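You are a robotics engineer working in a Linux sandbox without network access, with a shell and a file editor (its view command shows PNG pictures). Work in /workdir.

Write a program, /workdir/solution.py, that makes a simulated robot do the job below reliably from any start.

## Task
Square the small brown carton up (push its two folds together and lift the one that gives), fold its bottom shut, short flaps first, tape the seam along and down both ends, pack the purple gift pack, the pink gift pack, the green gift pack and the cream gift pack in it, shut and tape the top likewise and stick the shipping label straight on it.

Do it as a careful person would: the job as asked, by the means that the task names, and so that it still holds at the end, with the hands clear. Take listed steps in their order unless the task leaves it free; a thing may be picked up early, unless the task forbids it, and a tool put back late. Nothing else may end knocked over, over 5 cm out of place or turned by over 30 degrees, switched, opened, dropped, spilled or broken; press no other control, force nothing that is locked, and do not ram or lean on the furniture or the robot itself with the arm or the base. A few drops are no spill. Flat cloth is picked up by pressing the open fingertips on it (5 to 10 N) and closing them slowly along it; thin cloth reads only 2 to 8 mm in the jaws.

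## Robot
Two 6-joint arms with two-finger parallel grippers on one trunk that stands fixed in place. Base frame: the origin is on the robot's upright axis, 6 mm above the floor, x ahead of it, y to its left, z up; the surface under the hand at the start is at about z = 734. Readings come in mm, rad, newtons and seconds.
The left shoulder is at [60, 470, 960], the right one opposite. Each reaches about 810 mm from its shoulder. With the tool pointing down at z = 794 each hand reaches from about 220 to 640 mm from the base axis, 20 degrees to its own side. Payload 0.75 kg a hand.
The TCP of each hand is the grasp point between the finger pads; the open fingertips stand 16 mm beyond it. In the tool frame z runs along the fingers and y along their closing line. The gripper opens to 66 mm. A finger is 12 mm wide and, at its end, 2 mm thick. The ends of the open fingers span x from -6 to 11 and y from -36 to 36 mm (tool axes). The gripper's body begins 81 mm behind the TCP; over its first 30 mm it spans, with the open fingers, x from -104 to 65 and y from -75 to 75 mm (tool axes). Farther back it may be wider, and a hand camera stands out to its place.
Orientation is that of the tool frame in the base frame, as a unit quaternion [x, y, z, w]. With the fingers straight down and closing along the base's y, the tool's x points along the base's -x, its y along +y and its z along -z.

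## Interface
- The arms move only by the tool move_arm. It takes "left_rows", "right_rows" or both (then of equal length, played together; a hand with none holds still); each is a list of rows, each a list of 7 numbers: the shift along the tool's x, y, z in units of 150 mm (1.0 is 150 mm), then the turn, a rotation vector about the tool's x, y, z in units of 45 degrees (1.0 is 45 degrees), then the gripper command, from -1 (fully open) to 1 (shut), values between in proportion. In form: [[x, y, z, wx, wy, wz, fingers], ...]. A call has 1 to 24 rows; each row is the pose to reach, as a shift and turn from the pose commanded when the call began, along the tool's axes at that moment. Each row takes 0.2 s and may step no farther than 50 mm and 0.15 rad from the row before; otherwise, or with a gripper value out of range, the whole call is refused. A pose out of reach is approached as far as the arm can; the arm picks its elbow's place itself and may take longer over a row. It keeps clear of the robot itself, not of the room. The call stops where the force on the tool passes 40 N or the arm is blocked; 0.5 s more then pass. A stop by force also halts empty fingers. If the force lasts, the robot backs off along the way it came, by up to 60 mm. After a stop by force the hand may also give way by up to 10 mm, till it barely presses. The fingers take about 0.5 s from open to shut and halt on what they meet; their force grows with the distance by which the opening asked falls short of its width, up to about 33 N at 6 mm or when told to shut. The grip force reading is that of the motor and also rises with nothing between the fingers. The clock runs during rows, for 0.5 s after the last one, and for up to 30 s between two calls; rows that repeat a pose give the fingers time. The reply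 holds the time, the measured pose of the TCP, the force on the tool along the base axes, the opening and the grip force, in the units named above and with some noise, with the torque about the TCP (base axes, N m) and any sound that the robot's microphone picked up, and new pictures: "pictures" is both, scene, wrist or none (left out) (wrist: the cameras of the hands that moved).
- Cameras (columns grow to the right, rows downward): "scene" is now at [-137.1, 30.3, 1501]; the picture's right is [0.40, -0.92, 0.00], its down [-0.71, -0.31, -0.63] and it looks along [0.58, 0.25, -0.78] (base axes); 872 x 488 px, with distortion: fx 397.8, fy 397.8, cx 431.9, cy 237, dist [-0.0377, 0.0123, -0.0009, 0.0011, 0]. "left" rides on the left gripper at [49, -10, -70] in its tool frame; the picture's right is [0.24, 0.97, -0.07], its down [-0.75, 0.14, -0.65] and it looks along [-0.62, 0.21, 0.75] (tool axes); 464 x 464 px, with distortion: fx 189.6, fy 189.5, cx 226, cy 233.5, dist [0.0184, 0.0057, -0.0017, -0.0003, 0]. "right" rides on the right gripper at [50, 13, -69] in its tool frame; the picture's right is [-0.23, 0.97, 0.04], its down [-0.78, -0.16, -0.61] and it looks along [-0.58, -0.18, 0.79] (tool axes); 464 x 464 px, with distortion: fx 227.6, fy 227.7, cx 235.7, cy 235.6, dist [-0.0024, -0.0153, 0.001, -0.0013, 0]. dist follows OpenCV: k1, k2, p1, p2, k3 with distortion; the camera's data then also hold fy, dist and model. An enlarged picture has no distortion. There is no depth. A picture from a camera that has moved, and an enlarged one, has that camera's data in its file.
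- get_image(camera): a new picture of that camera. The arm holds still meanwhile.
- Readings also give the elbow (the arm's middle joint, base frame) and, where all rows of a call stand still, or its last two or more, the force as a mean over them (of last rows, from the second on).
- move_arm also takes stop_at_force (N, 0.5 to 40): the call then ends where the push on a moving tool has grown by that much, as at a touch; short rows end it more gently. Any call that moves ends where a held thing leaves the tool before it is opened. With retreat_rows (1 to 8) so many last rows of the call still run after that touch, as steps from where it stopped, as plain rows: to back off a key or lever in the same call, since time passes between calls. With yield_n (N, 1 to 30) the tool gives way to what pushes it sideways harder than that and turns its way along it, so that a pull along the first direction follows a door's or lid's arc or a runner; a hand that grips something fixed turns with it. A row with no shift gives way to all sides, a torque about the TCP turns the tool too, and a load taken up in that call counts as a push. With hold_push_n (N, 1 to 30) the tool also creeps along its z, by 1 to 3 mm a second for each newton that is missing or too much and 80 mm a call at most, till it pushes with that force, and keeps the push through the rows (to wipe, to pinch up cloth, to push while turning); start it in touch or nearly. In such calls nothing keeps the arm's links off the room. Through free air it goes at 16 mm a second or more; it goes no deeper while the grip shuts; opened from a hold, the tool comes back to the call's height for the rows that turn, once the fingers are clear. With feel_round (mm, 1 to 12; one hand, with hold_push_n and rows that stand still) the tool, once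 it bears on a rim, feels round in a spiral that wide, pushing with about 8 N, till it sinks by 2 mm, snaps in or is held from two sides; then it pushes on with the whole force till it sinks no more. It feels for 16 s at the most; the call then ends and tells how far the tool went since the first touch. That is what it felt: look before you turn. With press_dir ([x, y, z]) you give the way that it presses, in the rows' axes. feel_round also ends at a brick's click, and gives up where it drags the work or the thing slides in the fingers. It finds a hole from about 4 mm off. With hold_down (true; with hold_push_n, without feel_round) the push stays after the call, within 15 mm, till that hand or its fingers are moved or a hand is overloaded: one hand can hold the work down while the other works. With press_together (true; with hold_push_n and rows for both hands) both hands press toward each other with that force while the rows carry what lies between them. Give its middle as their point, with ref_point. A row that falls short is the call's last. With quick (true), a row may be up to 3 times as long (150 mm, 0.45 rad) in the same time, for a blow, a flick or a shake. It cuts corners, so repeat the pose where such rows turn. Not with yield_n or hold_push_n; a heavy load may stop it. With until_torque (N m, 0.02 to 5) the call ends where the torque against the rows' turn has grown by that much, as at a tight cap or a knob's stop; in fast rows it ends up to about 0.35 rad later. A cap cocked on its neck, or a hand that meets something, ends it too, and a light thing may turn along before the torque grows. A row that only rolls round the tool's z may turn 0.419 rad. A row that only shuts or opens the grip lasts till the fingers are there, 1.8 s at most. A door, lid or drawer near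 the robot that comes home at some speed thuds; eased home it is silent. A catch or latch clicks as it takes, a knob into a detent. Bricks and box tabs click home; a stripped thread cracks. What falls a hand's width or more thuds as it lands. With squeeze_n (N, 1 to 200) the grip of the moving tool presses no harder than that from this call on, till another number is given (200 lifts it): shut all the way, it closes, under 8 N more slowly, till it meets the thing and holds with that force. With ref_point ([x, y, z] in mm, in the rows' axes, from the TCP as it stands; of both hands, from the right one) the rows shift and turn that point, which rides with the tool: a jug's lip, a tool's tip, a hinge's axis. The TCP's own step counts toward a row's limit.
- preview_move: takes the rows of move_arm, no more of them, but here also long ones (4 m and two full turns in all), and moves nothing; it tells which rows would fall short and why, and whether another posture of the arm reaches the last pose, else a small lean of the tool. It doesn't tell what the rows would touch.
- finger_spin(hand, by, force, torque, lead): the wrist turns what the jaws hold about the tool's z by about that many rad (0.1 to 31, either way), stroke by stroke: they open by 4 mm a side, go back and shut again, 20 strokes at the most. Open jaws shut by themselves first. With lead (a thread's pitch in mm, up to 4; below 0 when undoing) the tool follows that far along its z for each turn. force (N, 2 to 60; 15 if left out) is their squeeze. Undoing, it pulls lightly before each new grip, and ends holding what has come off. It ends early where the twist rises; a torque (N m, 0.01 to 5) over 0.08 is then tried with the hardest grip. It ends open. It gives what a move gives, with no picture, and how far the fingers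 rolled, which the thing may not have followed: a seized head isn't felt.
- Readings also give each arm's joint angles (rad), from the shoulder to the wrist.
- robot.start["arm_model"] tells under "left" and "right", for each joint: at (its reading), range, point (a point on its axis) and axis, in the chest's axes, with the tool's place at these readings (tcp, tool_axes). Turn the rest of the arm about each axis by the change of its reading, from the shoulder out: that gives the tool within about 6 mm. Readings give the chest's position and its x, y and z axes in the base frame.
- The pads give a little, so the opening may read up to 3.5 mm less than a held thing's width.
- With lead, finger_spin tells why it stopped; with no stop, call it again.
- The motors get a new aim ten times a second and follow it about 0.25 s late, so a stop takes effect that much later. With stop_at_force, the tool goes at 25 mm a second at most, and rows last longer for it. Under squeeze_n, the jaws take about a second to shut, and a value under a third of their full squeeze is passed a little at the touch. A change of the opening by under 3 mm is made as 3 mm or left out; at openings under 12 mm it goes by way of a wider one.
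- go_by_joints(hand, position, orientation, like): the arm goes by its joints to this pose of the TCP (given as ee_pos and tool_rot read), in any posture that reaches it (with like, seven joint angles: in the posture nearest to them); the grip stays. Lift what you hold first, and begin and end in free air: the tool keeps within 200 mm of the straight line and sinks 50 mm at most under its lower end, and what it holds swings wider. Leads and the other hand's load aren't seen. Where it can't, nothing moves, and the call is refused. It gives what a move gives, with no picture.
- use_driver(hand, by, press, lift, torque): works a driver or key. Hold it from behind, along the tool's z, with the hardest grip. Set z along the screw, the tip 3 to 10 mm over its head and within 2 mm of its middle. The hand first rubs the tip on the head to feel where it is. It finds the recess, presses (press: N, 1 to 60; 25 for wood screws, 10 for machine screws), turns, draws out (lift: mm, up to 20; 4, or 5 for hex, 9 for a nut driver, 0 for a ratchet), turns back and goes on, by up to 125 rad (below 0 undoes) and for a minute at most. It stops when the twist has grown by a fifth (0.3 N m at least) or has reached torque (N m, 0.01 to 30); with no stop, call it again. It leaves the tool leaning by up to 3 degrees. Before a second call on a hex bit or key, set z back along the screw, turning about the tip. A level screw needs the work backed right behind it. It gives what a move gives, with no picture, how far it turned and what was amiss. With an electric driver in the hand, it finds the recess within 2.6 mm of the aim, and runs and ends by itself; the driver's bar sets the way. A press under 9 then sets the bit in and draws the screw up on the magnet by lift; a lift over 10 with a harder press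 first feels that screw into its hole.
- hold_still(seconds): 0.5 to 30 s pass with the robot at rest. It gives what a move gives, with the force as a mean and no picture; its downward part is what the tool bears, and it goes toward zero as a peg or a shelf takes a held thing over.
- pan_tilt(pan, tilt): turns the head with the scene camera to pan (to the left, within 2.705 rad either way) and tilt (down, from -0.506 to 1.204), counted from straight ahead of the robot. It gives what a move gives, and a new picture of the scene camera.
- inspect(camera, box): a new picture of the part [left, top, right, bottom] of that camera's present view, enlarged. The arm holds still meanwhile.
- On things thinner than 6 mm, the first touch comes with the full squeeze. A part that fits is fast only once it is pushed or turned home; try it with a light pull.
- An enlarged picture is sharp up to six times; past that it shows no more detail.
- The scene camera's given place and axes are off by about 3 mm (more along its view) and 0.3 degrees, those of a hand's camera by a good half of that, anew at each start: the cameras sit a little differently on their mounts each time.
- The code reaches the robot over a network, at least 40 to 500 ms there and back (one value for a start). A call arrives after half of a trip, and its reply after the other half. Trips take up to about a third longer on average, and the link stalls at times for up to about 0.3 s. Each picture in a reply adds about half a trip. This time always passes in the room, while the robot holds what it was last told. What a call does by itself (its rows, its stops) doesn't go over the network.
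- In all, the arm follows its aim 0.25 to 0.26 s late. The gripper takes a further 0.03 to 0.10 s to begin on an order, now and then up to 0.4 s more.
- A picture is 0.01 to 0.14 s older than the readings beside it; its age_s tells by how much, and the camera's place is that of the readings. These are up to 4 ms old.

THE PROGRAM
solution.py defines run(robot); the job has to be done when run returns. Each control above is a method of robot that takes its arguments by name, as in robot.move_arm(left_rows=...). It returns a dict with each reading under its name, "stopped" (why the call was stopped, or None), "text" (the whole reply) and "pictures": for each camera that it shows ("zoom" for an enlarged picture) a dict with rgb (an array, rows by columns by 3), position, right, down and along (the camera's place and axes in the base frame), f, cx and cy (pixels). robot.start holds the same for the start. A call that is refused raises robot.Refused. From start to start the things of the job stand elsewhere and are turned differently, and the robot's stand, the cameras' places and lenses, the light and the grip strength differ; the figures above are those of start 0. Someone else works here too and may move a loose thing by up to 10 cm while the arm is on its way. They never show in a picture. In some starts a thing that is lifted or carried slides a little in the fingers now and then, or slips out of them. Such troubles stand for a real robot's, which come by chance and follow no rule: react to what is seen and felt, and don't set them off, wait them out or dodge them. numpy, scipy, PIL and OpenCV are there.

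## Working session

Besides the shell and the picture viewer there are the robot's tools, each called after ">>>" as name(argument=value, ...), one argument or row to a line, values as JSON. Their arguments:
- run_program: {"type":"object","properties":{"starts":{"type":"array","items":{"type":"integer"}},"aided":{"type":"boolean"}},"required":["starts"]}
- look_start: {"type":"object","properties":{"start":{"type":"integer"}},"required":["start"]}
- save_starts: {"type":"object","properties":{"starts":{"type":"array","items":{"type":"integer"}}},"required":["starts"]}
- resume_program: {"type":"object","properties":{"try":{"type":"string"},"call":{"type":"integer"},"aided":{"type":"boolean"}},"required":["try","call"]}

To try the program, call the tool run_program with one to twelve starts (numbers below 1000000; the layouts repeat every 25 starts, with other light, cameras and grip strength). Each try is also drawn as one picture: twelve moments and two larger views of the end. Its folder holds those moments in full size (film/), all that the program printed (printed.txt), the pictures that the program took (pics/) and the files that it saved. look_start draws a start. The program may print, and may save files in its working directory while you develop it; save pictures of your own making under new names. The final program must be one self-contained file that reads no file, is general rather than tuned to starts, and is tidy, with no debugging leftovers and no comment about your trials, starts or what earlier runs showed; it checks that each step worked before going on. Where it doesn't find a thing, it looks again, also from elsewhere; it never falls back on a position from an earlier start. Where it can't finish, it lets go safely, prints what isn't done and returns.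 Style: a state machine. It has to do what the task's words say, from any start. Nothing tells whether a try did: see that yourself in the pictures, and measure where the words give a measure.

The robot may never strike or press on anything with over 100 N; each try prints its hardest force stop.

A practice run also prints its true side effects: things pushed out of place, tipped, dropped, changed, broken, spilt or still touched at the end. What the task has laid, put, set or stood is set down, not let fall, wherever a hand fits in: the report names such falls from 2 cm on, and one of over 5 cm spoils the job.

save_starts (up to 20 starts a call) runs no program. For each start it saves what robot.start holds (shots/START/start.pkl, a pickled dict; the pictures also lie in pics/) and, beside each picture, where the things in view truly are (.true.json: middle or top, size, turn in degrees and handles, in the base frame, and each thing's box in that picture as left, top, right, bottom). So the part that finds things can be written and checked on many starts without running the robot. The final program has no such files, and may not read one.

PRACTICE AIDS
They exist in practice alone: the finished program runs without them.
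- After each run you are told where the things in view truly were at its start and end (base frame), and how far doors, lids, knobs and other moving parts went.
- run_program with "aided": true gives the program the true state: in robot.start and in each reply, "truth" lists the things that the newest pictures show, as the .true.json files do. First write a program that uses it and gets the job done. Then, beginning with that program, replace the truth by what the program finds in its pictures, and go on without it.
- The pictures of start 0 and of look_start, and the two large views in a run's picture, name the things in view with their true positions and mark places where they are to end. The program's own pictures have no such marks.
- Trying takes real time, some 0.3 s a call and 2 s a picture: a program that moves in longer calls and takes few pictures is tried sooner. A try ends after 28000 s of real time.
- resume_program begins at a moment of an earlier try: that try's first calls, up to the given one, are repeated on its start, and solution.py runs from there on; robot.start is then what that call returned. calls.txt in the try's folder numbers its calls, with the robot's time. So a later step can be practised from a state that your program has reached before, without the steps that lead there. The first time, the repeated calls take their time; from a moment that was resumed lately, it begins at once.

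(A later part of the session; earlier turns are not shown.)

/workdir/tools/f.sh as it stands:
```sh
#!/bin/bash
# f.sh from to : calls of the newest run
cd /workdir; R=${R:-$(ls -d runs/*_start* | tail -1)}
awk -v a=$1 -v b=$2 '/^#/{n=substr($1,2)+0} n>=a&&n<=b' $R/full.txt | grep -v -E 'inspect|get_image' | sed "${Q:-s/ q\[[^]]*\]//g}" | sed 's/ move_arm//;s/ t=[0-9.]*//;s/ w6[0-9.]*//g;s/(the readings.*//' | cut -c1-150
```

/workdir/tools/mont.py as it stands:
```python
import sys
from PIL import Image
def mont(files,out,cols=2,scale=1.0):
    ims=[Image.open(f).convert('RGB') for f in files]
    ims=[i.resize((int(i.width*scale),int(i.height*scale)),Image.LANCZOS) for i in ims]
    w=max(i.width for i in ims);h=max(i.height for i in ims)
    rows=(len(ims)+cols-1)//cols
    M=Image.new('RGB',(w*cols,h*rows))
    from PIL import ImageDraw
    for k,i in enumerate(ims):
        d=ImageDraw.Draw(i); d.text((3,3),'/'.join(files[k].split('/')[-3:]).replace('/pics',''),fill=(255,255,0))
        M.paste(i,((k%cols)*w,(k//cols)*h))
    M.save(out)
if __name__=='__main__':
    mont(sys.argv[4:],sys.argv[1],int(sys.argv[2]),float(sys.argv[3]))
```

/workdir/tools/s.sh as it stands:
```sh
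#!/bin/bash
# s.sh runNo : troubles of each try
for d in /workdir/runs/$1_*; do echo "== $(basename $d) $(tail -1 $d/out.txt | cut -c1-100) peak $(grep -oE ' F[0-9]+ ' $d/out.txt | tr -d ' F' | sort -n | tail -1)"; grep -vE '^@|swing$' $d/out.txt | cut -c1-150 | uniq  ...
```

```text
truly, parts that move: small brown carton back wall turns from 90 (shut) to 0 (open) degrees: 178 at the start, 45.5 to 178 on the way, 90.4 at the end; small brown carton back top flap turns from 90 (shut) to 0 (open) degrees: 0 at the start, -47.5 to 89.8 on the way, 89.8 at the end; small brown carton back bottom flap turns from 90 (shut) to 0 (open) degrees: 0 at the start, 0 to 90 on the way, 90 at the end; small brown carton front top flap turns from 90 (shut) to 0 (open) degrees: 0 at the start, -48.3 to 90.3 on the way, 90.1 at the end; small brown carton left wall turns from 90 (shut) to 0 (open) degrees: 2 at the start, 2 to 134.5 on the way, 89.6 at the end; small brown carton front bottom flap turns from 90 (shut) to 0 (open) degrees: 0 at the start, -0.1 to 90.4 on the way, 90 at the end; small brown carton left top flap turns from 90 (shut) to 0 (open) degrees: 0 at the start, 0 to 158.7 on the way, 89.8 at the end; small brown carton left bottom flap turns from 90 (shut) to 0 (open) degrees: 0 at the start, -1.1 to 164.5 on the way, 89.7 at the end

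start 60: the program ran to its end; ended at 1164 s after 548 calls; force stops 0; side effects: none; picture: runs/133_start60/film.png
truly, at the start (base frame, mm): small brown carton middle [459.0, 102.0, 746.0], turned -90.0 degrees; purple gift pack middle [666.0, 204.0, 762.0], turned -91.0 degrees; small brown carton inside top [415.0, 101.0, 833.0], turned -90.0 degrees; pink gift pack middle [570.0, 388.0, 762.0], turned -126.0 degrees; green gift pack middle [425.0, 408.0, 762.0], turned -95.0 degrees; cream gift pack middle [287.0, 374.0, 762.0], turned -97.0 degrees; shipping label middle [648.0, -204.0, 819.0], turned -91.0 degrees; small brown carton back bottom flap middle [367.0, -69.0, 756.0], turned to 0.0 degrees (shut 90.0, open 0.0); small brown carton back wall middle [461.0, -68.0, 756.0], turned to 178.0 degrees (shut 90.0, open 0.0); small brown carton front bottom flap middle [365.0, 101.0, 746.0], turned to 0.0 degrees (shut 90.0, open 0.0); small brown carton left bottom flap middle [369.0, 136.0, 753.0], turned to 0.0 degrees (shut 90.0, open 0.0); small brown carton left wall middle [459.0, 137.0, 753.0], turned to 2.0 degrees (shut 90.0, open 0.0); small brown carton back top flap middle [555.0, -67.0, 756.0], turned to 0.0 degrees (shut 90.0, open 0.0); small brown carton front top flap middle [553.0, 103.0, 746.0], turned to 0.0 degrees (shut 90.0, open 0.0); small brown carton left top flap middle [549.0, 138.0, 753.0], turned to 0.0 degrees (shut 90.0, open 0.0); red tape gun middle [430.0, -260.0, 773.0], turned -1.0 degrees
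truly, at the end (base frame, mm): small brown carton middle [387.0, 2.0, 797.0], turned -177.0 degrees; purple gift pack middle [321.0, 86.0, 769.0], turned -84.0 degrees; small brown carton inside top [382.0, 88.0, 752.0], turned -177.0 degrees; pink gift pack middle [383.0, 92.0, 765.0], turned -87.0 degrees; green gift pack middle [312.0, 83.0, 804.0], turned -86.0 degrees; cream gift pack middle [377.0, 85.0, 801.0], turned -86.0 degrees; shipping label middle [382.0, 47.0, 850.0], turned -86.0 degrees; red tape gun middle [434.0, -263.0, 773.0], turned -5.0 degrees; white liner pad middle [475.0, -635.0, 758.0], turned -88.0 degrees; small brown carton back wall middle [375.0, 175.0, 797.0], turned to 90.6 degrees (shut 90.0, open 0.0); small brown carton back top flap middle [378.0, 132.0, 847.0], turned to 89.8 degrees (shut 90.0, open 0.0)
truly, parts that move: small brown carton back bottom flap turns from 90 (shut) to 0 (open) degrees: 0 at the start, 0 to 90 on the way, 90 at the end; small brown carton back wall turns from 90 (shut) to 0 (open) degrees: 178 at the start, 45.8 to 178 on the way, 90.6 at the end; small brown carton front bottom flap turns from 90 (shut) to 0 (open) degrees: 0 at the start, -0.6 to 90.5 on the way, 90 at the end; small brown carton left bottom flap turns from 90 (shut) to 0 (open) degrees: 0 at the start, -0.7 to 163.7 on the way, 90.2 at the end; small brown carton left wall turns from 90 (shut) to 0 (open) degrees: 2 at the start, 2 to 134.2 on the way, 89.4 at the end; small brown carton back top flap turns from 90 (shut) to 0 (open) degrees: 0 at the start, -32.5 to 89.9 on the way, 89.8 at the end; small brown carton front top flap turns from 90 (shut) to 0 (open) degrees: 0 at the start, -31.6 to 90.3 on the way, 90.1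 at the end; small brown carton left top flap turns from 90 (shut) to 0 (open) degrees: 0 at the start, 0 to 160.8 on the way, 89.9 at the end

start 61: the program ran to its end; ended at 1020 s after 505 calls; force stops 0; side effects: none; picture: runs/133_start61/film.png
truly, at the start (base frame, mm): small brown carton middle [387.0, 170.0, 746.0], turned -61.0 degrees; purple gift pack middle [467.0, 467.0, 763.0], turned 86.0 degrees; small brown carton inside top [347.0, 149.0, 833.0], turned -61.0 degrees; pink gift pack middle [399.0, 444.0, 763.0], turned -90.0 degrees; green gift pack middle [555.0, 512.0, 763.0], turned -95.0 degrees; cream gift pack middle [280.0, 416.0, 763.0], turned -89.0 degrees; shipping label middle [622.0, -161.0, 820.0], turned -95.0 degrees; small brown carton back bottom flap middle [386.0, -24.0, 756.0], turned to 0.0 degrees (shut 90.0, open 0.0); small brown carton back wall middle [468.0, 21.0, 756.0], turned to 178.0 degrees (shut 90.0, open 0.0); small brown carton front bottom flap middle [304.0, 125.0, 746.0], turned to 0.0 degrees (shut 90.0, open 0.0); small brown carton left bottom flap middle [291.0, 158.0, 753.0], turned to 0.0 degrees (shut 90.0, open 0.0); small brown carton left wall middle [370.0, 201.0, 753.0], turned to 2.0 degrees (shut 90.0, open 0.0); small brown carton back top flap middle [550.0, 66.0, 756.0], turned to 0.0 degrees (shut 90.0, open 0.0); small brown carton front top flap middle [469.0, 215.0, 746.0], turned to 0.0 degrees (shut 90.0, open 0.0); small brown carton left top flap middle [449.0, 244.0, 753.0], turned to 0.0 degrees (shut 90.0, open 0.0); red tape gun middle [392.0, -271.0, 774.0], turned -13.0 degrees
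truly, at the end (base frame, mm): small brown carton middle [391.0, -2.0, 797.0], turned -175.0 degrees; purple gift pack middle [322.0, 74.0, 770.0], turned 93.0 degrees; pink gift pack middle [385.0, 85.0, 767.0], turned -85.0 degrees; green gift pack middle [315.0, 77.0, 807.0], turned -86.0 degrees; cream gift pack middle [375.0, 83.0, 803.0], turned -85.0 degrees; shipping label middle [386.0, 45.0, 850.0], turned -86.0 degrees; red tape gun middle [394.0, -274.0, 774.0], turned -14.0 degrees; white liner pad middle [480.0, -590.0, 757.0], turned -85.0 degrees; small brown carton back wall middle [376.0, 171.0, 797.0], turned to 89.9 degrees (shut 90.0, open 0.0); small brown carton back top flap middle [380.0, 128.0, 848.0], turned to 90.1 degrees (shut 90.0, open 0.0); grey tray blank fourth wall middle [428.0, -735.0, 753.0], turned to 24.5 degrees (shut 90.0, open 0.0)
truly, parts that move: small brown carton back bottom flap turns from 90 (shut) to 0 (open) degrees: 0 at the start, 0 to 90.3 on the way, 90 at the end; small brown carton back wall turns from 90 (shut) to 0 (open) degrees: 178 at the start, 47 to 178 on the way, 89.9 at the end; small brown carton front bottom flap turns from 90 (shut) to 0 (open) degrees: 0 at the start, -1.4 to 90.4 on the way, 90 at the end; small brown carton left bottom flap turns from 90 (shut) to 0 (open) degrees: 0 at the start, -0.6 to 164.3 on the way, 91.8 at the end; small brown carton left wall turns from 90 (shut) to 0 (open) degrees: 2 at the start, 2 to 133 on the way, 90.1 at the end; small brown carton back top flap turns from 90 (shut) to 0 (open) degrees: 0 at the start, -32.3 to 90.2 on the way, 90.1 at the end; small brown carton front top flap turns from 90 (shut) to 0 (open) degrees: 0 at the start, -32.2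 to 90.3 on the way, 90.1 at the end; small brown carton left top flap turns from 90 (shut) to 0 (open) degrees: 0 at the start, 0 to 158.3 on the way, 89.9 at the end

start 62: the program ran to its end; ended at 1079 s after 507 calls; force stops 0; side effects: none; picture: runs/133_start62/film.png
truly, at the start (base frame, mm): purple gift pack middle [381.0, 360.0, 759.0], turned -88.0 degrees; small brown carton inside top [401.0, 143.0, 831.0], turned -110.0 degrees; pink gift pack middle [571.0, 357.0, 759.0], turned -70.0 degrees; green gift pack middle [278.0, 361.0, 759.0], turned 103.0 degrees; cream gift pack middle [487.0, 364.0, 759.0], turned 106.0 degrees; shipping label middle [587.0, -195.0, 818.0], turned -84.0 degrees; small brown carton back bottom flap middle [296.0, 0.0, 754.0], turned to 0.0 degrees (shut 90.0, open 0.0); small brown carton back wall middle [385.0, -32.0, 754.0], turned to 178.0 degrees (shut 90.0, open 0.0); small brown carton back top flap middle [473.0, -64.0, 754.0], turned to 0.0 degrees (shut 90.0, open 0.0); small brown carton left bottom flap middle [370.0, 192.0, 751.0], turned to 0.0 degrees (shut 90.0, open 0.0); small brown carton front bottom flap middle [354.0, 160.0, 744.0], turned to 0.0 degrees (shut 90.0, open 0.0); small brown carton left wall middle [455.0, 161.0, 751.0], turned to 2.0 degrees (shut 90.0, open 0.0); small brown carton front top flap middle [531.0, 96.0, 744.0], turned to 0.0 degrees (shut 90.0, open 0.0); small brown carton left top flap middle [539.0, 131.0, 751.0], turned to 0.0 degrees (shut 90.0, open 0.0); red tape gun middle [321.0, -354.0, 772.0], turned 24.0 degrees
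truly, at the end (base frame, mm): small brown carton middle [393.0, -2.0, 795.0], turned -177.0 degrees; purple gift pack middle [324.0, 78.0, 766.0], turned -87.0 degrees; small brown carton inside top [388.0, 84.0, 750.0], turned -177.0 degrees; pink gift pack middle [385.0, 94.0, 762.0], turned -88.0 degrees; green gift pack middle [314.0, 75.0, 799.0], turned 94.0 degrees; cream gift pack middle [378.0, 85.0, 795.0], turned 93.0 degrees; shipping label middle [389.0, 46.0, 848.0], turned -87.0 degrees; red tape gun middle [330.0, -353.0, 772.0], turned 23.0 degrees; white liner pad middle [405.0, -647.0, 757.0], turned -89.0 degrees; small brown carton back wall middle [380.0, 171.0, 795.0], turned to 90.9 degrees (shut 90.0, open 0.0); small brown carton back top flap middle [383.0, 128.0, 846.0], turned to 90.2 degrees (shut 90.0, open 0.0)
truly, parts that move: small brown carton back bottom flap turns from 90 (shut) to 0 (open) degrees: 0 at the start, 0 to 90.3 on the way, 90 at the end; small brown carton back wall turns from 90 (shut) to 0 (open) degrees: 178 at the start, 46.4 to 178 on the way, 90.9 at the end; small brown carton back top flap turns from 90 (shut) to 0 (open) degrees: 0 at the start, -45 to 90.3 on the way, 90.2 at the end; small brown carton left bottom flap turns from 90 (shut) to 0 (open) degrees: 0 at the start, -1.8 to 163.8 on the way, 89.7 at the end; small brown carton front bottom flap turns from 90 (shut) to 0 (open) degrees: 0 at the start, -0.1 to 90.4 on the way, 90 at the end; small brown carton left wall turns from 90 (shut) to 0 (open) degrees: 2 at the start, 2 to 133.6 on the way, 89.1 at the end; small brown carton front top flap turns from 90 (shut) to 0 (open) degrees: 0 at the start, -44.2 to 90.3 on the way, 90.2 at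 the end; small brown carton left top flap turns from 90 (shut) to 0 (open) degrees: 0 at the start, 0 to 161 on the way, 89.9 at the end

start 63: the program ran to its end; ended at 1211 s after 512 calls; force stops 0; side effects: none; picture: runs/133_start63/film.png
truly, at the start (base frame, mm): small brown carton middle [455.0, 92.0, 747.0], turned -99.0 degrees; purple gift pack middle [348.0, 325.0, 762.0], turned 85.0 degrees; small brown carton inside top [411.0, 99.0, 834.0], turned -99.0 degrees; pink gift pack middle [437.0, 370.0, 762.0], turned 85.0 degrees; green gift pack middle [584.0, 401.0, 762.0], turned 56.0 degrees; cream gift pack middle [263.0, 298.0, 762.0], turned 94.0 degrees; shipping label middle [607.0, -232.0, 821.0], turned -87.0 degrees; white liner pad middle [442.0, -668.0, 759.0], turned -86.0 degrees; grey tray blank fourth wall middle [387.0, -812.0, 753.0], turned to 24.5 degrees (shut 90.0, open 0.0); red tape gun middle [359.0, -353.0, 774.0], turned 20.0 degrees; pink ribbon reel middle [675.0, 354.0, 756.0], turned -106.0 degrees; small brown carton left bottom flap middle [371.0, 141.0, 754.0], turned to 0.0 degrees (shut 90.0, open 0.0); grey tray blank middle [385.0, -877.0, 746.0], turned -92.0 degrees; grey tray blank third wall middle [449.0, -879.0, 753.0], turned to 24.5 degrees (shut 90.0, open 0.0); small brown carton left wall middle [460.0, 127.0, 754.0], turned to 2.0 degrees (shut 90.0, open 0.0); grey tray blank first wall middle [320.0, -874.0, 753.0], turned to 24.5 degrees (shut 90.0, open 0.0)
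truly, at the end (base frame, mm): small brown carton middle [395.0, 3.0, 798.0], turned -176.0 degrees; purple gift pack middle [328.0, 84.0, 769.0], turned 93.0 degrees; green gift pack middle [317.0, 92.0, 801.0], turned 94.0 degrees; cream gift pack middle [382.0, 87.0, 798.0], turned 93.0 degrees; shipping label middle [382.0, 49.0, 851.0], turned -87.0 degrees; red tape gun middle [365.0, -353.0, 774.0], turned 19.0 degrees; white liner pad middle [442.0, -668.0, 759.0], turned -86.0 degrees; small brown carton back wall middle [382.0, 176.0, 798.0], turned to 90.8 degrees (shut 90.0, open 0.0); small brown carton back top flap middle [385.0, 133.0, 848.0], turned to 90.1 degrees (shut 90.0, open 0.0)
truly, parts that move: grey tray blank fourth wall turns from 90 (shut) to 0 (open) degrees: 24.5 at the start, 24.5 to 24.5 on the way, 24.5 at the end; small brown carton left bottom flap turns from 90 (shut) to 0 (open) degrees: 0 at the start, -1.3 to 163.4 on the way, 91.1 at the end; grey tray blank third wall turns from 90 (shut) to 0 (open) degrees: 24.5 at the start, 24.5 to 24.5 on the way, 24.5 at the end; small brown carton left wall turns from 90 (shut) to 0 (open) degrees: 2 at the start, 2 to 133.4 on the way, 89.2 at the end; grey tray blank first wall turns from 90 (shut) to 0 (open) degrees: 24.5 at the start, 24.5 to 24.5 on the way, 24.5 at the end; grey tray blank second wall turns from 90 (shut) to 0 (open) degrees: 24.5 at the start, 24.5 to 24.5 on the way, 24.5 at the end; small brown carton front bottom flap turns from 90 (shut) to 0 (open) degrees: 0 at the start, -0.9 to 90.5 on the way, 90 at the end; small brown carton left top flap turns from 90 (shut) to 0 (open) degrees: 0 at the start, 0 to 160.4 on the way, 89.8 at the end

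start 65: the program ran to its end; ended at 1116 s after 547 calls; force stops 0; side effects: none; picture: runs/133_start65/film.png
truly, at the start (base frame, mm): small brown carton middle [358.0, 121.0, 746.0], turned -74.0 degrees; purple gift pack middle [467.0, 348.0, 762.0], turned -88.0 degrees; small brown carton inside top [315.0, 109.0, 833.0], turned -74.0 degrees; pink gift pack middle [383.0, 344.0, 762.0], turned -101.0 degrees; green gift pack middle [614.0, 408.0, 762.0], turned 155.0 degrees; cream gift pack middle [294.0, 364.0, 762.0], turned -88.0 degrees; shipping label middle [693.0, -161.0, 820.0], turned -90.0 degrees; small brown carton back wall middle [405.0, -42.0, 756.0], turned to 178.0 degrees (shut 90.0, open 0.0); small brown carton back bottom flap middle [315.0, -68.0, 756.0], turned to 0.0 degrees (shut 90.0, open 0.0); small brown carton back top flap middle [495.0, -16.0, 756.0], turned to 0.0 degrees (shut 90.0, open 0.0); small brown carton front bottom flap middle [268.0, 95.0, 746.0], turned to 0.0 degrees (shut 90.0, open 0.0); small brown carton left wall middle [349.0, 155.0, 753.0], turned to 2.0 degrees (shut 90.0, open 0.0); small brown carton left bottom flap middle [262.0, 130.0, 753.0], turned to 0.0 degrees (shut 90.0, open 0.0); small brown carton front top flap middle [449.0, 147.0, 746.0], turned to 0.0 degrees (shut 90.0, open 0.0); small brown carton left top flap middle [435.0, 180.0, 753.0], turned to 0.0 degrees (shut 90.0, open 0.0); red tape gun middle [467.0, -271.0, 774.0], turned 56.0 degrees
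truly, at the end (base frame, mm): small brown carton middle [393.0, 2.0, 797.0], turned 180.0 degrees; purple gift pack middle [335.0, 91.0, 769.0], turned -94.0 degrees; pink gift pack middle [398.0, 95.0, 766.0], turned -94.0 degrees; green gift pack middle [323.0, 97.0, 804.0], turned 88.0 degrees; cream gift pack middle [389.0, 96.0, 800.0], turned -94.0 degrees; shipping label middle [392.0, 50.0, 850.0], turned -91.0 degrees; red tape gun middle [469.0, -270.0, 774.0], turned 56.0 degrees; small brown carton back wall middle [401.0, 175.0, 797.0], turned to 88.0 degrees (shut 90.0, open 0.0); small brown carton back top flap middle [400.0, 132.0, 848.0], turned to 90.2 degrees (shut 90.0, open 0.0)
truly, parts that move: small brown carton back wall turns from 90 (shut) to 0 (open) degrees: 178 at the start, 45.5 to 178 on the way, 88 at the end; small brown carton back bottom flap turns from 90 (shut) to 0 (open) degrees: 0 at the start, 0 to 90.3 on the way, 90 at the end; small brown carton back top flap turns from 90 (shut) to 0 (open) degrees: 0 at the start, -45 to 90.3 on the way, 90.2 at the end; small brown carton front bottom flap turns from 90 (shut) to 0 (open) degrees: 0 at the start, -1.5 to 90.4 on the way, 90 at the end; small brown carton left wall turns from 90 (shut) to 0 (open) degrees: 2 at the start, 2 to 134.5 on the way, 92 at the end; small brown carton left bottom flap turns from 90 (shut) to 0 (open) degrees: 0 at the start, -0.3 to 164.1 on the way, 89.7 at the end; small brown carton front top flap turns from 90 (shut) to 0 (open) degrees: 0 at the start, -54.5 to 90.3 on the way, 90.2 at the end; small brown carton left top flap turns from 90 (shut) to 0 (open) degrees: 0 at the start, 0 to 151.6 on the way, 89.9 at the end
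```

```bash
cd /workdir; tools/s.sh 133; grep -n -B3 -A3 "force on" runs/133_start54/out.txt | cut -c1-260 | head -50
```

```text
== 133_start53 @510 END [] peak 27
== 133_start54 @635 END [] peak 28
      1 clear_packs: a thing is no longer where it was
      1    #377 L809 !! stopped in row 13 (left hand): the force on the tool passed its limit at 42 N 
      1 pack_gift: stopped in row 13 (left hand): the force on the tool passed its limit at 42 N (the readings are from after the stop)
      1    #470 L504 !! stopped in row 11 (left hand): the force on the tool passed its limit at 40 N 
      1 hold_lid: stopped in row 11 (left hand): the force on the tool passed its limit at 40 N (the readings are from after the stop)
      1 check_tape: no tape holds the long flaps down
      1    #495 L504 !! stopped in row 21 (left hand): the force on the tool passed its limit at 40 N 
      1 hold_lid: stopped in row 21 (left hand): the force on the tool passed its limit at 40 N (the readings are from after the stop)
== 133_start55 @521 END [] peak 34
      1 pack_gift: the pink gift pack is not between the fingers
== 133_start56 @523 END [] peak 35
== 133_start57 @471 END ['shut and tape its top'] peak 37
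      1    #67 L103 !! stopped in row 2 (left hand): the force on the tool passed its limit at 47 N 
      1 place_carton: stopped in row 2 (left hand): the force on the tool passed its limit at 47 N (the readings are from after the stop)
      1    #403 L462 !! stopped in row 19 (left hand): the force on the tool passed its limit at 40 N 
      1 fold_top_short_flaps: stopped in row 19 (left hand): the force on the tool passed its limit at 40 N (the readings are from after the stop)
      1 fold_top_short_flaps: the far short flap does not stay down
      1    #439 L484 !! stopped in row 3 (right hand): the force on the tool passed its limit at 40 N 
      1 fold_top_long_flap: stopped in row 3 (right hand): the force on the tool passed its limit at 40 N (the readings are from after the stop)
      1    #460 L484 !! stopped in row 22 (right hand): the force on the tool passed its limit at 40 N 
== 133_start58 @513 END [] peak 34
      1 pack_gift: a thing is no longer where it was
== 133_start59 @518 END [] peak 30
      1 pack_gift: a thing is no longer where it was
== 133_start60 @548 END [] peak 33
== 133_start61 @505 END [] peak 35
== 133_start62 @507 END [] peak 31
== 133_start63 @512 END [] peak 29
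== 133_start65 @547 END [] peak 36
      1 spread_flaps: a flap is not between the fingers
      1    #381 L54 !! stopped in row 2 (left hand): the held thing left the tool
30-@310 spread_flaps F11 1s #311C0.79 [372,0,798] yaw62.9 th91.9 [-1,1,-2,1] #323C0.77 [382,13,798] yaw64.6 th92.1 [-1,1,-30,-28]
31-@323 pack_gift F11 2s #324C0.77 [382,13,798] yaw64.5 th92.1 [-1,1,-30,-28] #325p0.46 #329S0.79/0.79[-1,0,0] #334C0.77 [382,13,798] yaw64.6 th92.3 [-1,2,-30,-28] #336H0.81[-2,0,0][0,0,0] #340S0.83
32-@342 pack_gift F13 2s #343C0.74 [382,13,798] yaw64.6 th92.2 [-1,1,-30,-28] #344p0.31 #348S0.78/0.78[3,1,0] #353C0.74 [382,13,799] yaw64.5 th92.2 [-1,1,-30,-28] #355H0.81[-2,0,2][0,-1,0] #360S0.78
33:   #377 L809 !! stopped in row 13 (left hand): the force on the tool passed its limit at 42 N 
34:pack_gift: stopped in row 13 (left hand): the force on the tool passed its limit at 42 N (the readings are from after the stop)
35-@363 pack_gift F10 2s #364C0.75 [382,13,799] yaw64.5 th92.2 [-1,1,-30,-28] #365p0.30 #369S0.81/0.81[2,2,0] #374C0.75 [382,13,799] yaw64.5 th92.3 [-1,2,-30,-28] #376H0.75[-5,-1,4][0,0,-1]
36-@384 pack_gift F12 2s #385C0.75 [382,13,799] yaw64.5 th92.1 [0,2,-30,-28] #386p0.32 #388p0.35 #392S0.78/0.78[3,2,0] #397C0.74 [381,13,799] yaw64.5 th92.1 [0,2,-30,-28] #399H0.45[9,0,-6][2,-21,-2] #405S0.81
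37-@407 pack_gift F13 2s #408C0.74 [382,13,799] yaw64.5 th92.5 [2,2,-30,-28] #409p0.30 #413S0.77/0.77[5,-1,0] #418C0.73 [381,13,799] yaw64.5 th92.3 [2,2,-30,-27] #420H0.49[9,0,-4][1,-17,0] #426S0.75
38-@429 fold_top_short_flaps F12 1s #430C0.73 [381,13,799] yaw64.5 th92.3 [2,2,-30,-28] #446C0.74 [379,12,799] yaw64.0 th91.7 [108,83,-30,-28]
39-@453 fold_top_long_flap F16 0s #464C0.74 [382,16,799] yaw65.5 th89.9 [90,91,90,-28]
40:   #470 L504 !! stopped in row 11 (left hand): the force on the tool passed its limit at 40 N 
41:hold_lid: stopped in row 11 (left hand): the force on the tool passed its limit at 40 N (the readings are from after the stop)
42-@464 hold_lid F16 0s
43-check_tape: no tape holds the long flaps down
44-@475 check_tape F5 1s #476C0.48 [383,15,799] yaw65.1 th89.6 [90,90,89,89] #476C0.71 [383,15,799] yaw64.8 th89.6 [88,88,52,126] #477C0.74 [383,15,799] yaw64.9 th89.6 [88,87,53,127] #478T.............................................
45-@479 fold_top_short_flaps F0 0s #480C0.74 [383,15,799] yaw64.9 th89.6 [88,88,52,128]
46-@480 fold_top_long_flap F15 0s #491C0.63 [383,14,799] yaw63.0 th91.3 [90,90,90,113]
47:   #495 L504 !! stopped in row 21 (left hand): the force on the tool passed its limit at 40 N 
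48:hold_lid: stopped in row 21 (left hand): the force on the tool passed its limit at 40 N (the readings are from after the stop)
49-@491 hold_lid F14 0s
50-check_tape: no tape holds the long flaps down
51-@500 check_tape F6 1s #501C0.54 [385,17,799] yaw65.0 th89.8 [90,90,90,92] #501C0.77 [385,17,798] yaw64.8 th89.7 [88,88,52,-1] #502C0.72 [385,17,798] yaw64.9 th89.9 [88,88,52,-1] #503T.............................................
```

```bash
cd /workdir && tail -32 runs/133_start57/out.txt | cut -c1-300
```

```text
   #258 swing
@255 check_gun_back F6 1s #260g0.79 #261S0.84
@261 check_tape F12 1s #262C0.63 [398,-23,875] yaw64.1 th87.9 [90,90,88,90] #262C0.54 [398,-23,875] yaw64.1 th88.0 [90,90,27,63] #263C0.64 [398,-23,875] yaw64.1 th87.9 [90,90,88,89] #264T========= #265C0.65 [398,-23,875] yaw64.1 th87.9 [90,90,88,90] #265T=# #269T=#
   #275 swing
   #278 swing
@271 flip_carton F32 1s #272C0.65 [398,-23,875] yaw64.1 th87.9 [90,90,87,90]
   #288 swing
   #291 swing
@286 check_flipped F9 1s #293C0.72 [408,-20,791] yaw61.0 th92.3 [-1,1,-2,2] #293C0.46 [408,-21,875] yaw61.1 th92.0 [90,90,87,90] #294C0.72 [408,-20,791] yaw61.0 th92.4 [-1,1,-2,2]
@294 spread_flaps F13 1s #295C0.72 [408,-20,791] yaw61.0 th92.4 [-1,1,-2,2] #307C0.74 [383,14,791] yaw64.7 th92.5 [-1,1,-30,-28]
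@307 pack_gift F12 2s #308C0.72 [383,14,791] yaw64.7 th92.5 [-1,1,-30,-28] #309p0.40 #313S0.54/0.59[-1,17,0] #319C0.68 [383,14,791] yaw64.7 th92.4 [-1,-1,-28,-28] #321H0.48[6,0,0][0,24,0] #327S0.42
@329 pack_gift F14 2s #330C0.71 [371,1,792] yaw69.5 th92.5 [-1,1,-30,-27] #331p0.36 #335S0.85/0.85[3,4,0] #341C0.72 [371,1,792] yaw69.5 th92.4 [-1,0,-30,-27] #343H0.79[7,0,4][-1,26,-1] #349S0.78
@352 pack_gift F22 2s #353C0.74 [370,1,792] yaw69.5 th92.5 [-1,1,-30,-27] #354p0.47 #358S0.85/0.85[-2,-3,0] #363C0.71 [370,1,792] yaw69.4 th92.5 [-1,0,-30,-27] #365H0.80[8,0,4][-1,25,-1] #371S0.54
@374 pack_gift F14 2s #375C0.70 [362,-9,792] yaw72.8 th92.3 [-1,1,-30,-27] #376p0.40 #380S0.79/0.79[3,0,0] #386C0.69 [362,-9,792] yaw72.8 th92.2 [-1,2,-30,-27] #388H0.80[0,0,2][0,0,0] #394S0.78
   #403 L462 !! stopped in row 19 (left hand): the force on the tool passed its limit at 40 N 
fold_top_short_flaps: stopped in row 19 (left hand): the force on the tool passed its limit at 40 N (the readings are from after the stop)
@397 fold_top_short_flaps F12 1s #398C0.69 [362,-9,792] yaw72.8 th92.3 [-1,1,-30,-27]
fold_top_short_flaps: the far short flap does not stay down
@408 fold_top_short_flaps F32 1s #409C0.71 [390,-32,792] yaw71.2 th92.1 [24,44,-30,-27] #418C0.53 [412,-51,792] yaw70.1 th92.3 [104,65,-32,-27]
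@422 fold_top_short_flaps F33 1s #423C0.74 [422,-53,792] yaw68.4 th92.1 [78,67,-28,-27] #433C0.51 [434,-69,792] yaw68.2 th91.1 [106,126,-29,-26]
   #439 L484 !! stopped in row 3 (right hand): the force on the tool passed its limit at 40 N 
fold_top_long_flap: stopped in row 3 (right hand): the force on the tool passed its limit at 40 N (the readings are from after the stop)
@434 fold_top_long_flap F36 0s
@444 fold_top_short_flaps F31 1s #445C0.63 [455,-83,792] yaw68.5 th92.1 [72,140,-16,-27] #455C0.54 [457,-95,792] yaw73.2 th92.0 [106,81,-21,-28]
   #460 L484 !! stopped in row 22 (right hand): the force on the tool passed its limit at 40 N 
fold_top_long_flap: stopped in row 22 (right hand): the force on the tool passed its limit at 40 N (the readings are from after the stop)
@456 fold_top_long_flap F29 0s
fold_top_short_flaps: the carton does not look as it should
@465 fold_top_short_flaps F7 2s #466C0.21 [456,-118,792] yaw77.9 th92.7 [127,61,-12,8] #467C0.30 [442,-195,792] yaw73.7 th90.3 [141,78,14,2]
fold_top_short_flaps: the carton does not look as it should
@468 fold_top_short_flaps F6 3s #469C0.20 [455,-118,792] yaw76.7 th92.8 [126,61,-12,9] #470C0.30 [442,-195,792] yaw73.8 th91.1 [142,79,14,2]
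@471 END ['shut and tape its top']
```

```bash
cd /workdir && cat tools/v.sh; R=runs/133_start57 tools/f.sh 313 328; R=runs/133_start57 tools/f.sh 358 372;  grep -ho "^@[0-9]* pack_gift.*" runs/1{23,29,33}_start*/out.txt -H | sed -E 's/runs.1.._start([0-9]+).*H(0\.[0-9]+\[[^ ]*) .*(S0\.[0-9]+)$/\1 \2\3/' | grep -v runs | awk '{a[$1]=a[$1]" "$2} END{for(k in a) print k,a[k]}' | sort -n; R=runs/133_start57 tools/v.sh 4 0.9 313 321 327 343 349 365 371 394
```

```text
#!/bin/bash
# v.sh cols scale [glob...]  montage of the newest run's own pictures
cd /workdir; R=${R:-$(ls -d runs/*_start* | tail -1)}; c=$1; sc=$2; shift; shift
if [ $# = 0 ]; then f=$(ls $R/my/*.png); else f=""; for a in "$@"; do f="$f $(ls $R/my/$a*.png)"; done; fi
rm -f v/a.png; python3 tools/mont.py v/a.png $c $sc $f
#314 L780 l p[270,380,764] F[2,0,3] s0
#315 L781 l p[270,380,763] F[2,0,5] w48.6 s13
#316 L785 l p[253,388,825] F[4,-1,-7] w48.3 s12
#317 L802 l p[473,216,1085] F[-6,2,-5] w48.3 s12
#318 L802 l p[349,15,955] F[-6,7,-3] w48.3 s12
#320 L804 l p[350,14,877] F[-5,8,0] w48.3 s12
#322 L809 l p[326,23,772] F[2,-1,4] w48.3 s12
#323 L810 l p[326,22,771] F[-4,5,-3] w48.3 s12
#324 L810 l p[326,22,771] F[0,0,-3] w48.3 s12
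#325 L814 l p[325,22,772] F[0,1,-3] w57.4 s0
#326 L815 l p[348,11,908] F[0,1,-5] w57.4 s0
#328 L818 l p[355,17,959] F[8,-8,2] w57.4 s0
#359 L780 l p[561,283,761] F[3,0,3] s0
#360 L781 l p[559,283,759] F[-6,1,4] w49.4 s13
#361 L785 l p[542,291,815] F[9,-2,-4] w49.4 s12
#362 L802 l p[332,3,953] F[-6,7,-3] w49.4 s12
#364 L804 l p[332,4,875] F[-6,9,0] w48.3 s12
#366 L809 l p[305,6,822] F[-1,3,18] w49.4 s13
#367 L810 l p[305,6,820] F[-4,12,18] w49.4 s13
#368 L810 l p[305,6,820] F[-4,9,18] w49.4 s12
#369 L814 l p[305,7,815] F[-1,9,18] w58.9 s2
#370 L815 l p[330,-1,903] F[2,-2,-3] w58.1 s0
#372 L818 l p[335,3,958] F[7,-8,1] w58.1 s0
12  0.79[0,-1,1][0,0,0]S0.78 0.68[-8,-2,3][0,1,0]S0.78 0.80[-2,0,0][0,0,1]S0.69 0.79[-1,0,3][-1,0,0]S0.78
13  0.81[-3,0,-3][0,0,0]S0.86 0.81[-5,0,0][0,0,0]S0.80 0.81[-5,-1,-1][0,0,0]S0.56 0.81[-4,0,-2][0,0,0]S0.80
15  0.48[-12,-1,0][0,-2,0]S0.83 0.56[-10,-1,0][0,-2,0]S0.83 0.60[-15,-2,2][-1,-1,1]S0.75 0.70[-8,-1,-1][0,-2,0]S0.71
16  0.80[-3,0,0][0,0,0]S0.81 0.69[-7,-2,3][1,1,0]S0.81 0.77[-7,-1,3][1,0,-1]S0.66 0.80[-2,0,0][0,0,0]S0.81
17  0.81[-3,0,-1][0,-1,0]S0.80 0.73[-10,-1,0][-2,-1,0]S0.80 0.73[-8,-1,5][1,-2,1]S0.80 0.58[-13,0,0][-1,-2,-1]S0.80
29  0.83[1,-1,-4][1,5,0]S0.84 0.83[1,-1,3][2,0,0]S0.84 0.83[1,-1,-1][1,3,0]S0.88 0.81[-5,-1,2][0,1,0]S0.84
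39  0.71[-5,-2,-2][1,0,0]S0.81 0.81[-5,-1,-3][0,0,0]S0.72 0.81[-1,0,-2][0,0,0]S0.59 0.79[0,-1,-3][0,1,0]S0.81
43  0.73[-6,-2,-1][1,0,-1]S0.81 0.81[-5,-1,-1][0,0,0]S0.80 0.80[-2,0,-4][0,1,0]S0.85 0.81[-8,-1,-1][0,-1,1]S0.80
45  0.75[1,-1,3][0,0,1]S0.78 0.79[0,-1,2][-1,0,1]S0.81 0.78[-6,-2,2][0,0,0]S0.80 0.79[-8,-3,3][2,0,-1]S0.80
46  0.80[-2,0,-1][0,0,0]S0.80 0.81[-6,-1,1][0,1,0]S0.80 0.81[-7,0,1][-1,-1,0]S0.73 0.80[2,-1,2][0,0,0]S0.80
47  0.79[-10,-2,0][2,1,-1]S0.82 0.81[-2,0,-2][0,0,0]S0.81 0.78[-7,0,-1][0,0,-1]S0.75 0.81[-7,-1,-2][-1,-1,0]S0.81
48  0.75[-1,-1,-1][0,0,0]S0.85 0.79[-1,-1,-2][0,0,0]S0.81 0.53[-12,0,1][0,-2,-1]S0.78 0.81[0,0,2][0,0,0]S0.80
49  0.81[-5,0,-1][0,0,0]S0.84 0.82[-8,-1,3][1,0,0]S0.80 0.81[-7,-1,0][1,1,0]S0.85 0.81[-5,-1,0][0,0,0]S0.78
53  0.80[-3,-1,-2][0,0,0]S0.81 0.72[-9,-1,-3][1,1,-1]S0.80 0.82[-7,-2,-2][2,0,-1]S0.80 0.81[-4,0,-2][0,0,0]S0.81
54  0.81[-2,0,0][0,0,0]S0.83 0.81[-2,0,2][0,-1,0]S0.78 0.45[9,0,-6][2,-21,-2]S0.81 0.49[9,0,-4][1,-17,0]S0.75
55  0.80[-7,0,-2][0,0,0]S0.81 0.79[-7,0,-3][0,1,-1]S0.83 0.80[-10,-1,-4][2,0,0]S0.66 0.81[-9,-1,-8][2,0,-1]S0.81
56  0.78[-4,-1,0][2,1,0]S0.80 0.78[1,-1,-1][0,0,0]S0.78 0.80[-1,-1,-1][0,0,0]S0.56 0.75[-3,-1,0][0,-2,1]S0.80
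57  0.48[6,0,0][0,24,0]S0.42 0.79[7,0,4][-1,26,-1]S0.78 0.80[8,0,4][-1,25,-1]S0.54 0.80[0,0,2][0,0,0]S0.78
58  0.78[0,0,3][-2,-1,1]S0.83 0.80[-2,-1,1][0,-1,1]S0.77 0.55[-15,-2,4][-1,-2,1]S0.82 0.78[0,-1,2][0,-1,0]S0.77
59  0.73[-6,-2,-4][1,1,0]S0.87 0.79[-3,-1,-3][0,1,0]S0.81 0.76[-12,-2,-4][1,1,0]S0.87 0.79[-1,-1,-1][0,1,0]S0.80
60  0.80[-9,-2,3][2,1,-1]S0.85 0.76[-9,-1,0][1,0,-1]S0.73 0.77[-4,0,-2][0,0,-1]S0.88 0.81[-1,0,-2][0,1,0]S0.84
61  0.80[2,0,2][0,2,0]S0.78 0.79[-1,0,2][0,0,0]S0.77 0.78[-7,-2,1][2,0,-1]S0.77 0.80[3,0,-1][0,3,0]S0.77
62  0.79[2,-1,1][0,2,0]S0.87 0.71[-7,-2,3][-1,0,0]S0.79 0.80[2,-1,-2][0,3,0]S0.53 0.79[2,-1,4][0,0,0]S0.81
63  0.81[-4,0,-2][0,0,0]S0.78 0.80[-4,-1,0][0,0,0]S0.78 0.72[-12,0,3][1,-4,2]S0.78 0.80[-2,-1,-3][1,0,0]S0.78
65  0.80[-2,0,3][-1,-1,0]S0.80 0.80[-4,0,2][-1,-1,0]S0.80 0.71[-8,-2,3][0,0,0]S0.52 0.80[-1,0,4][-1,-2,1]S0.78
```

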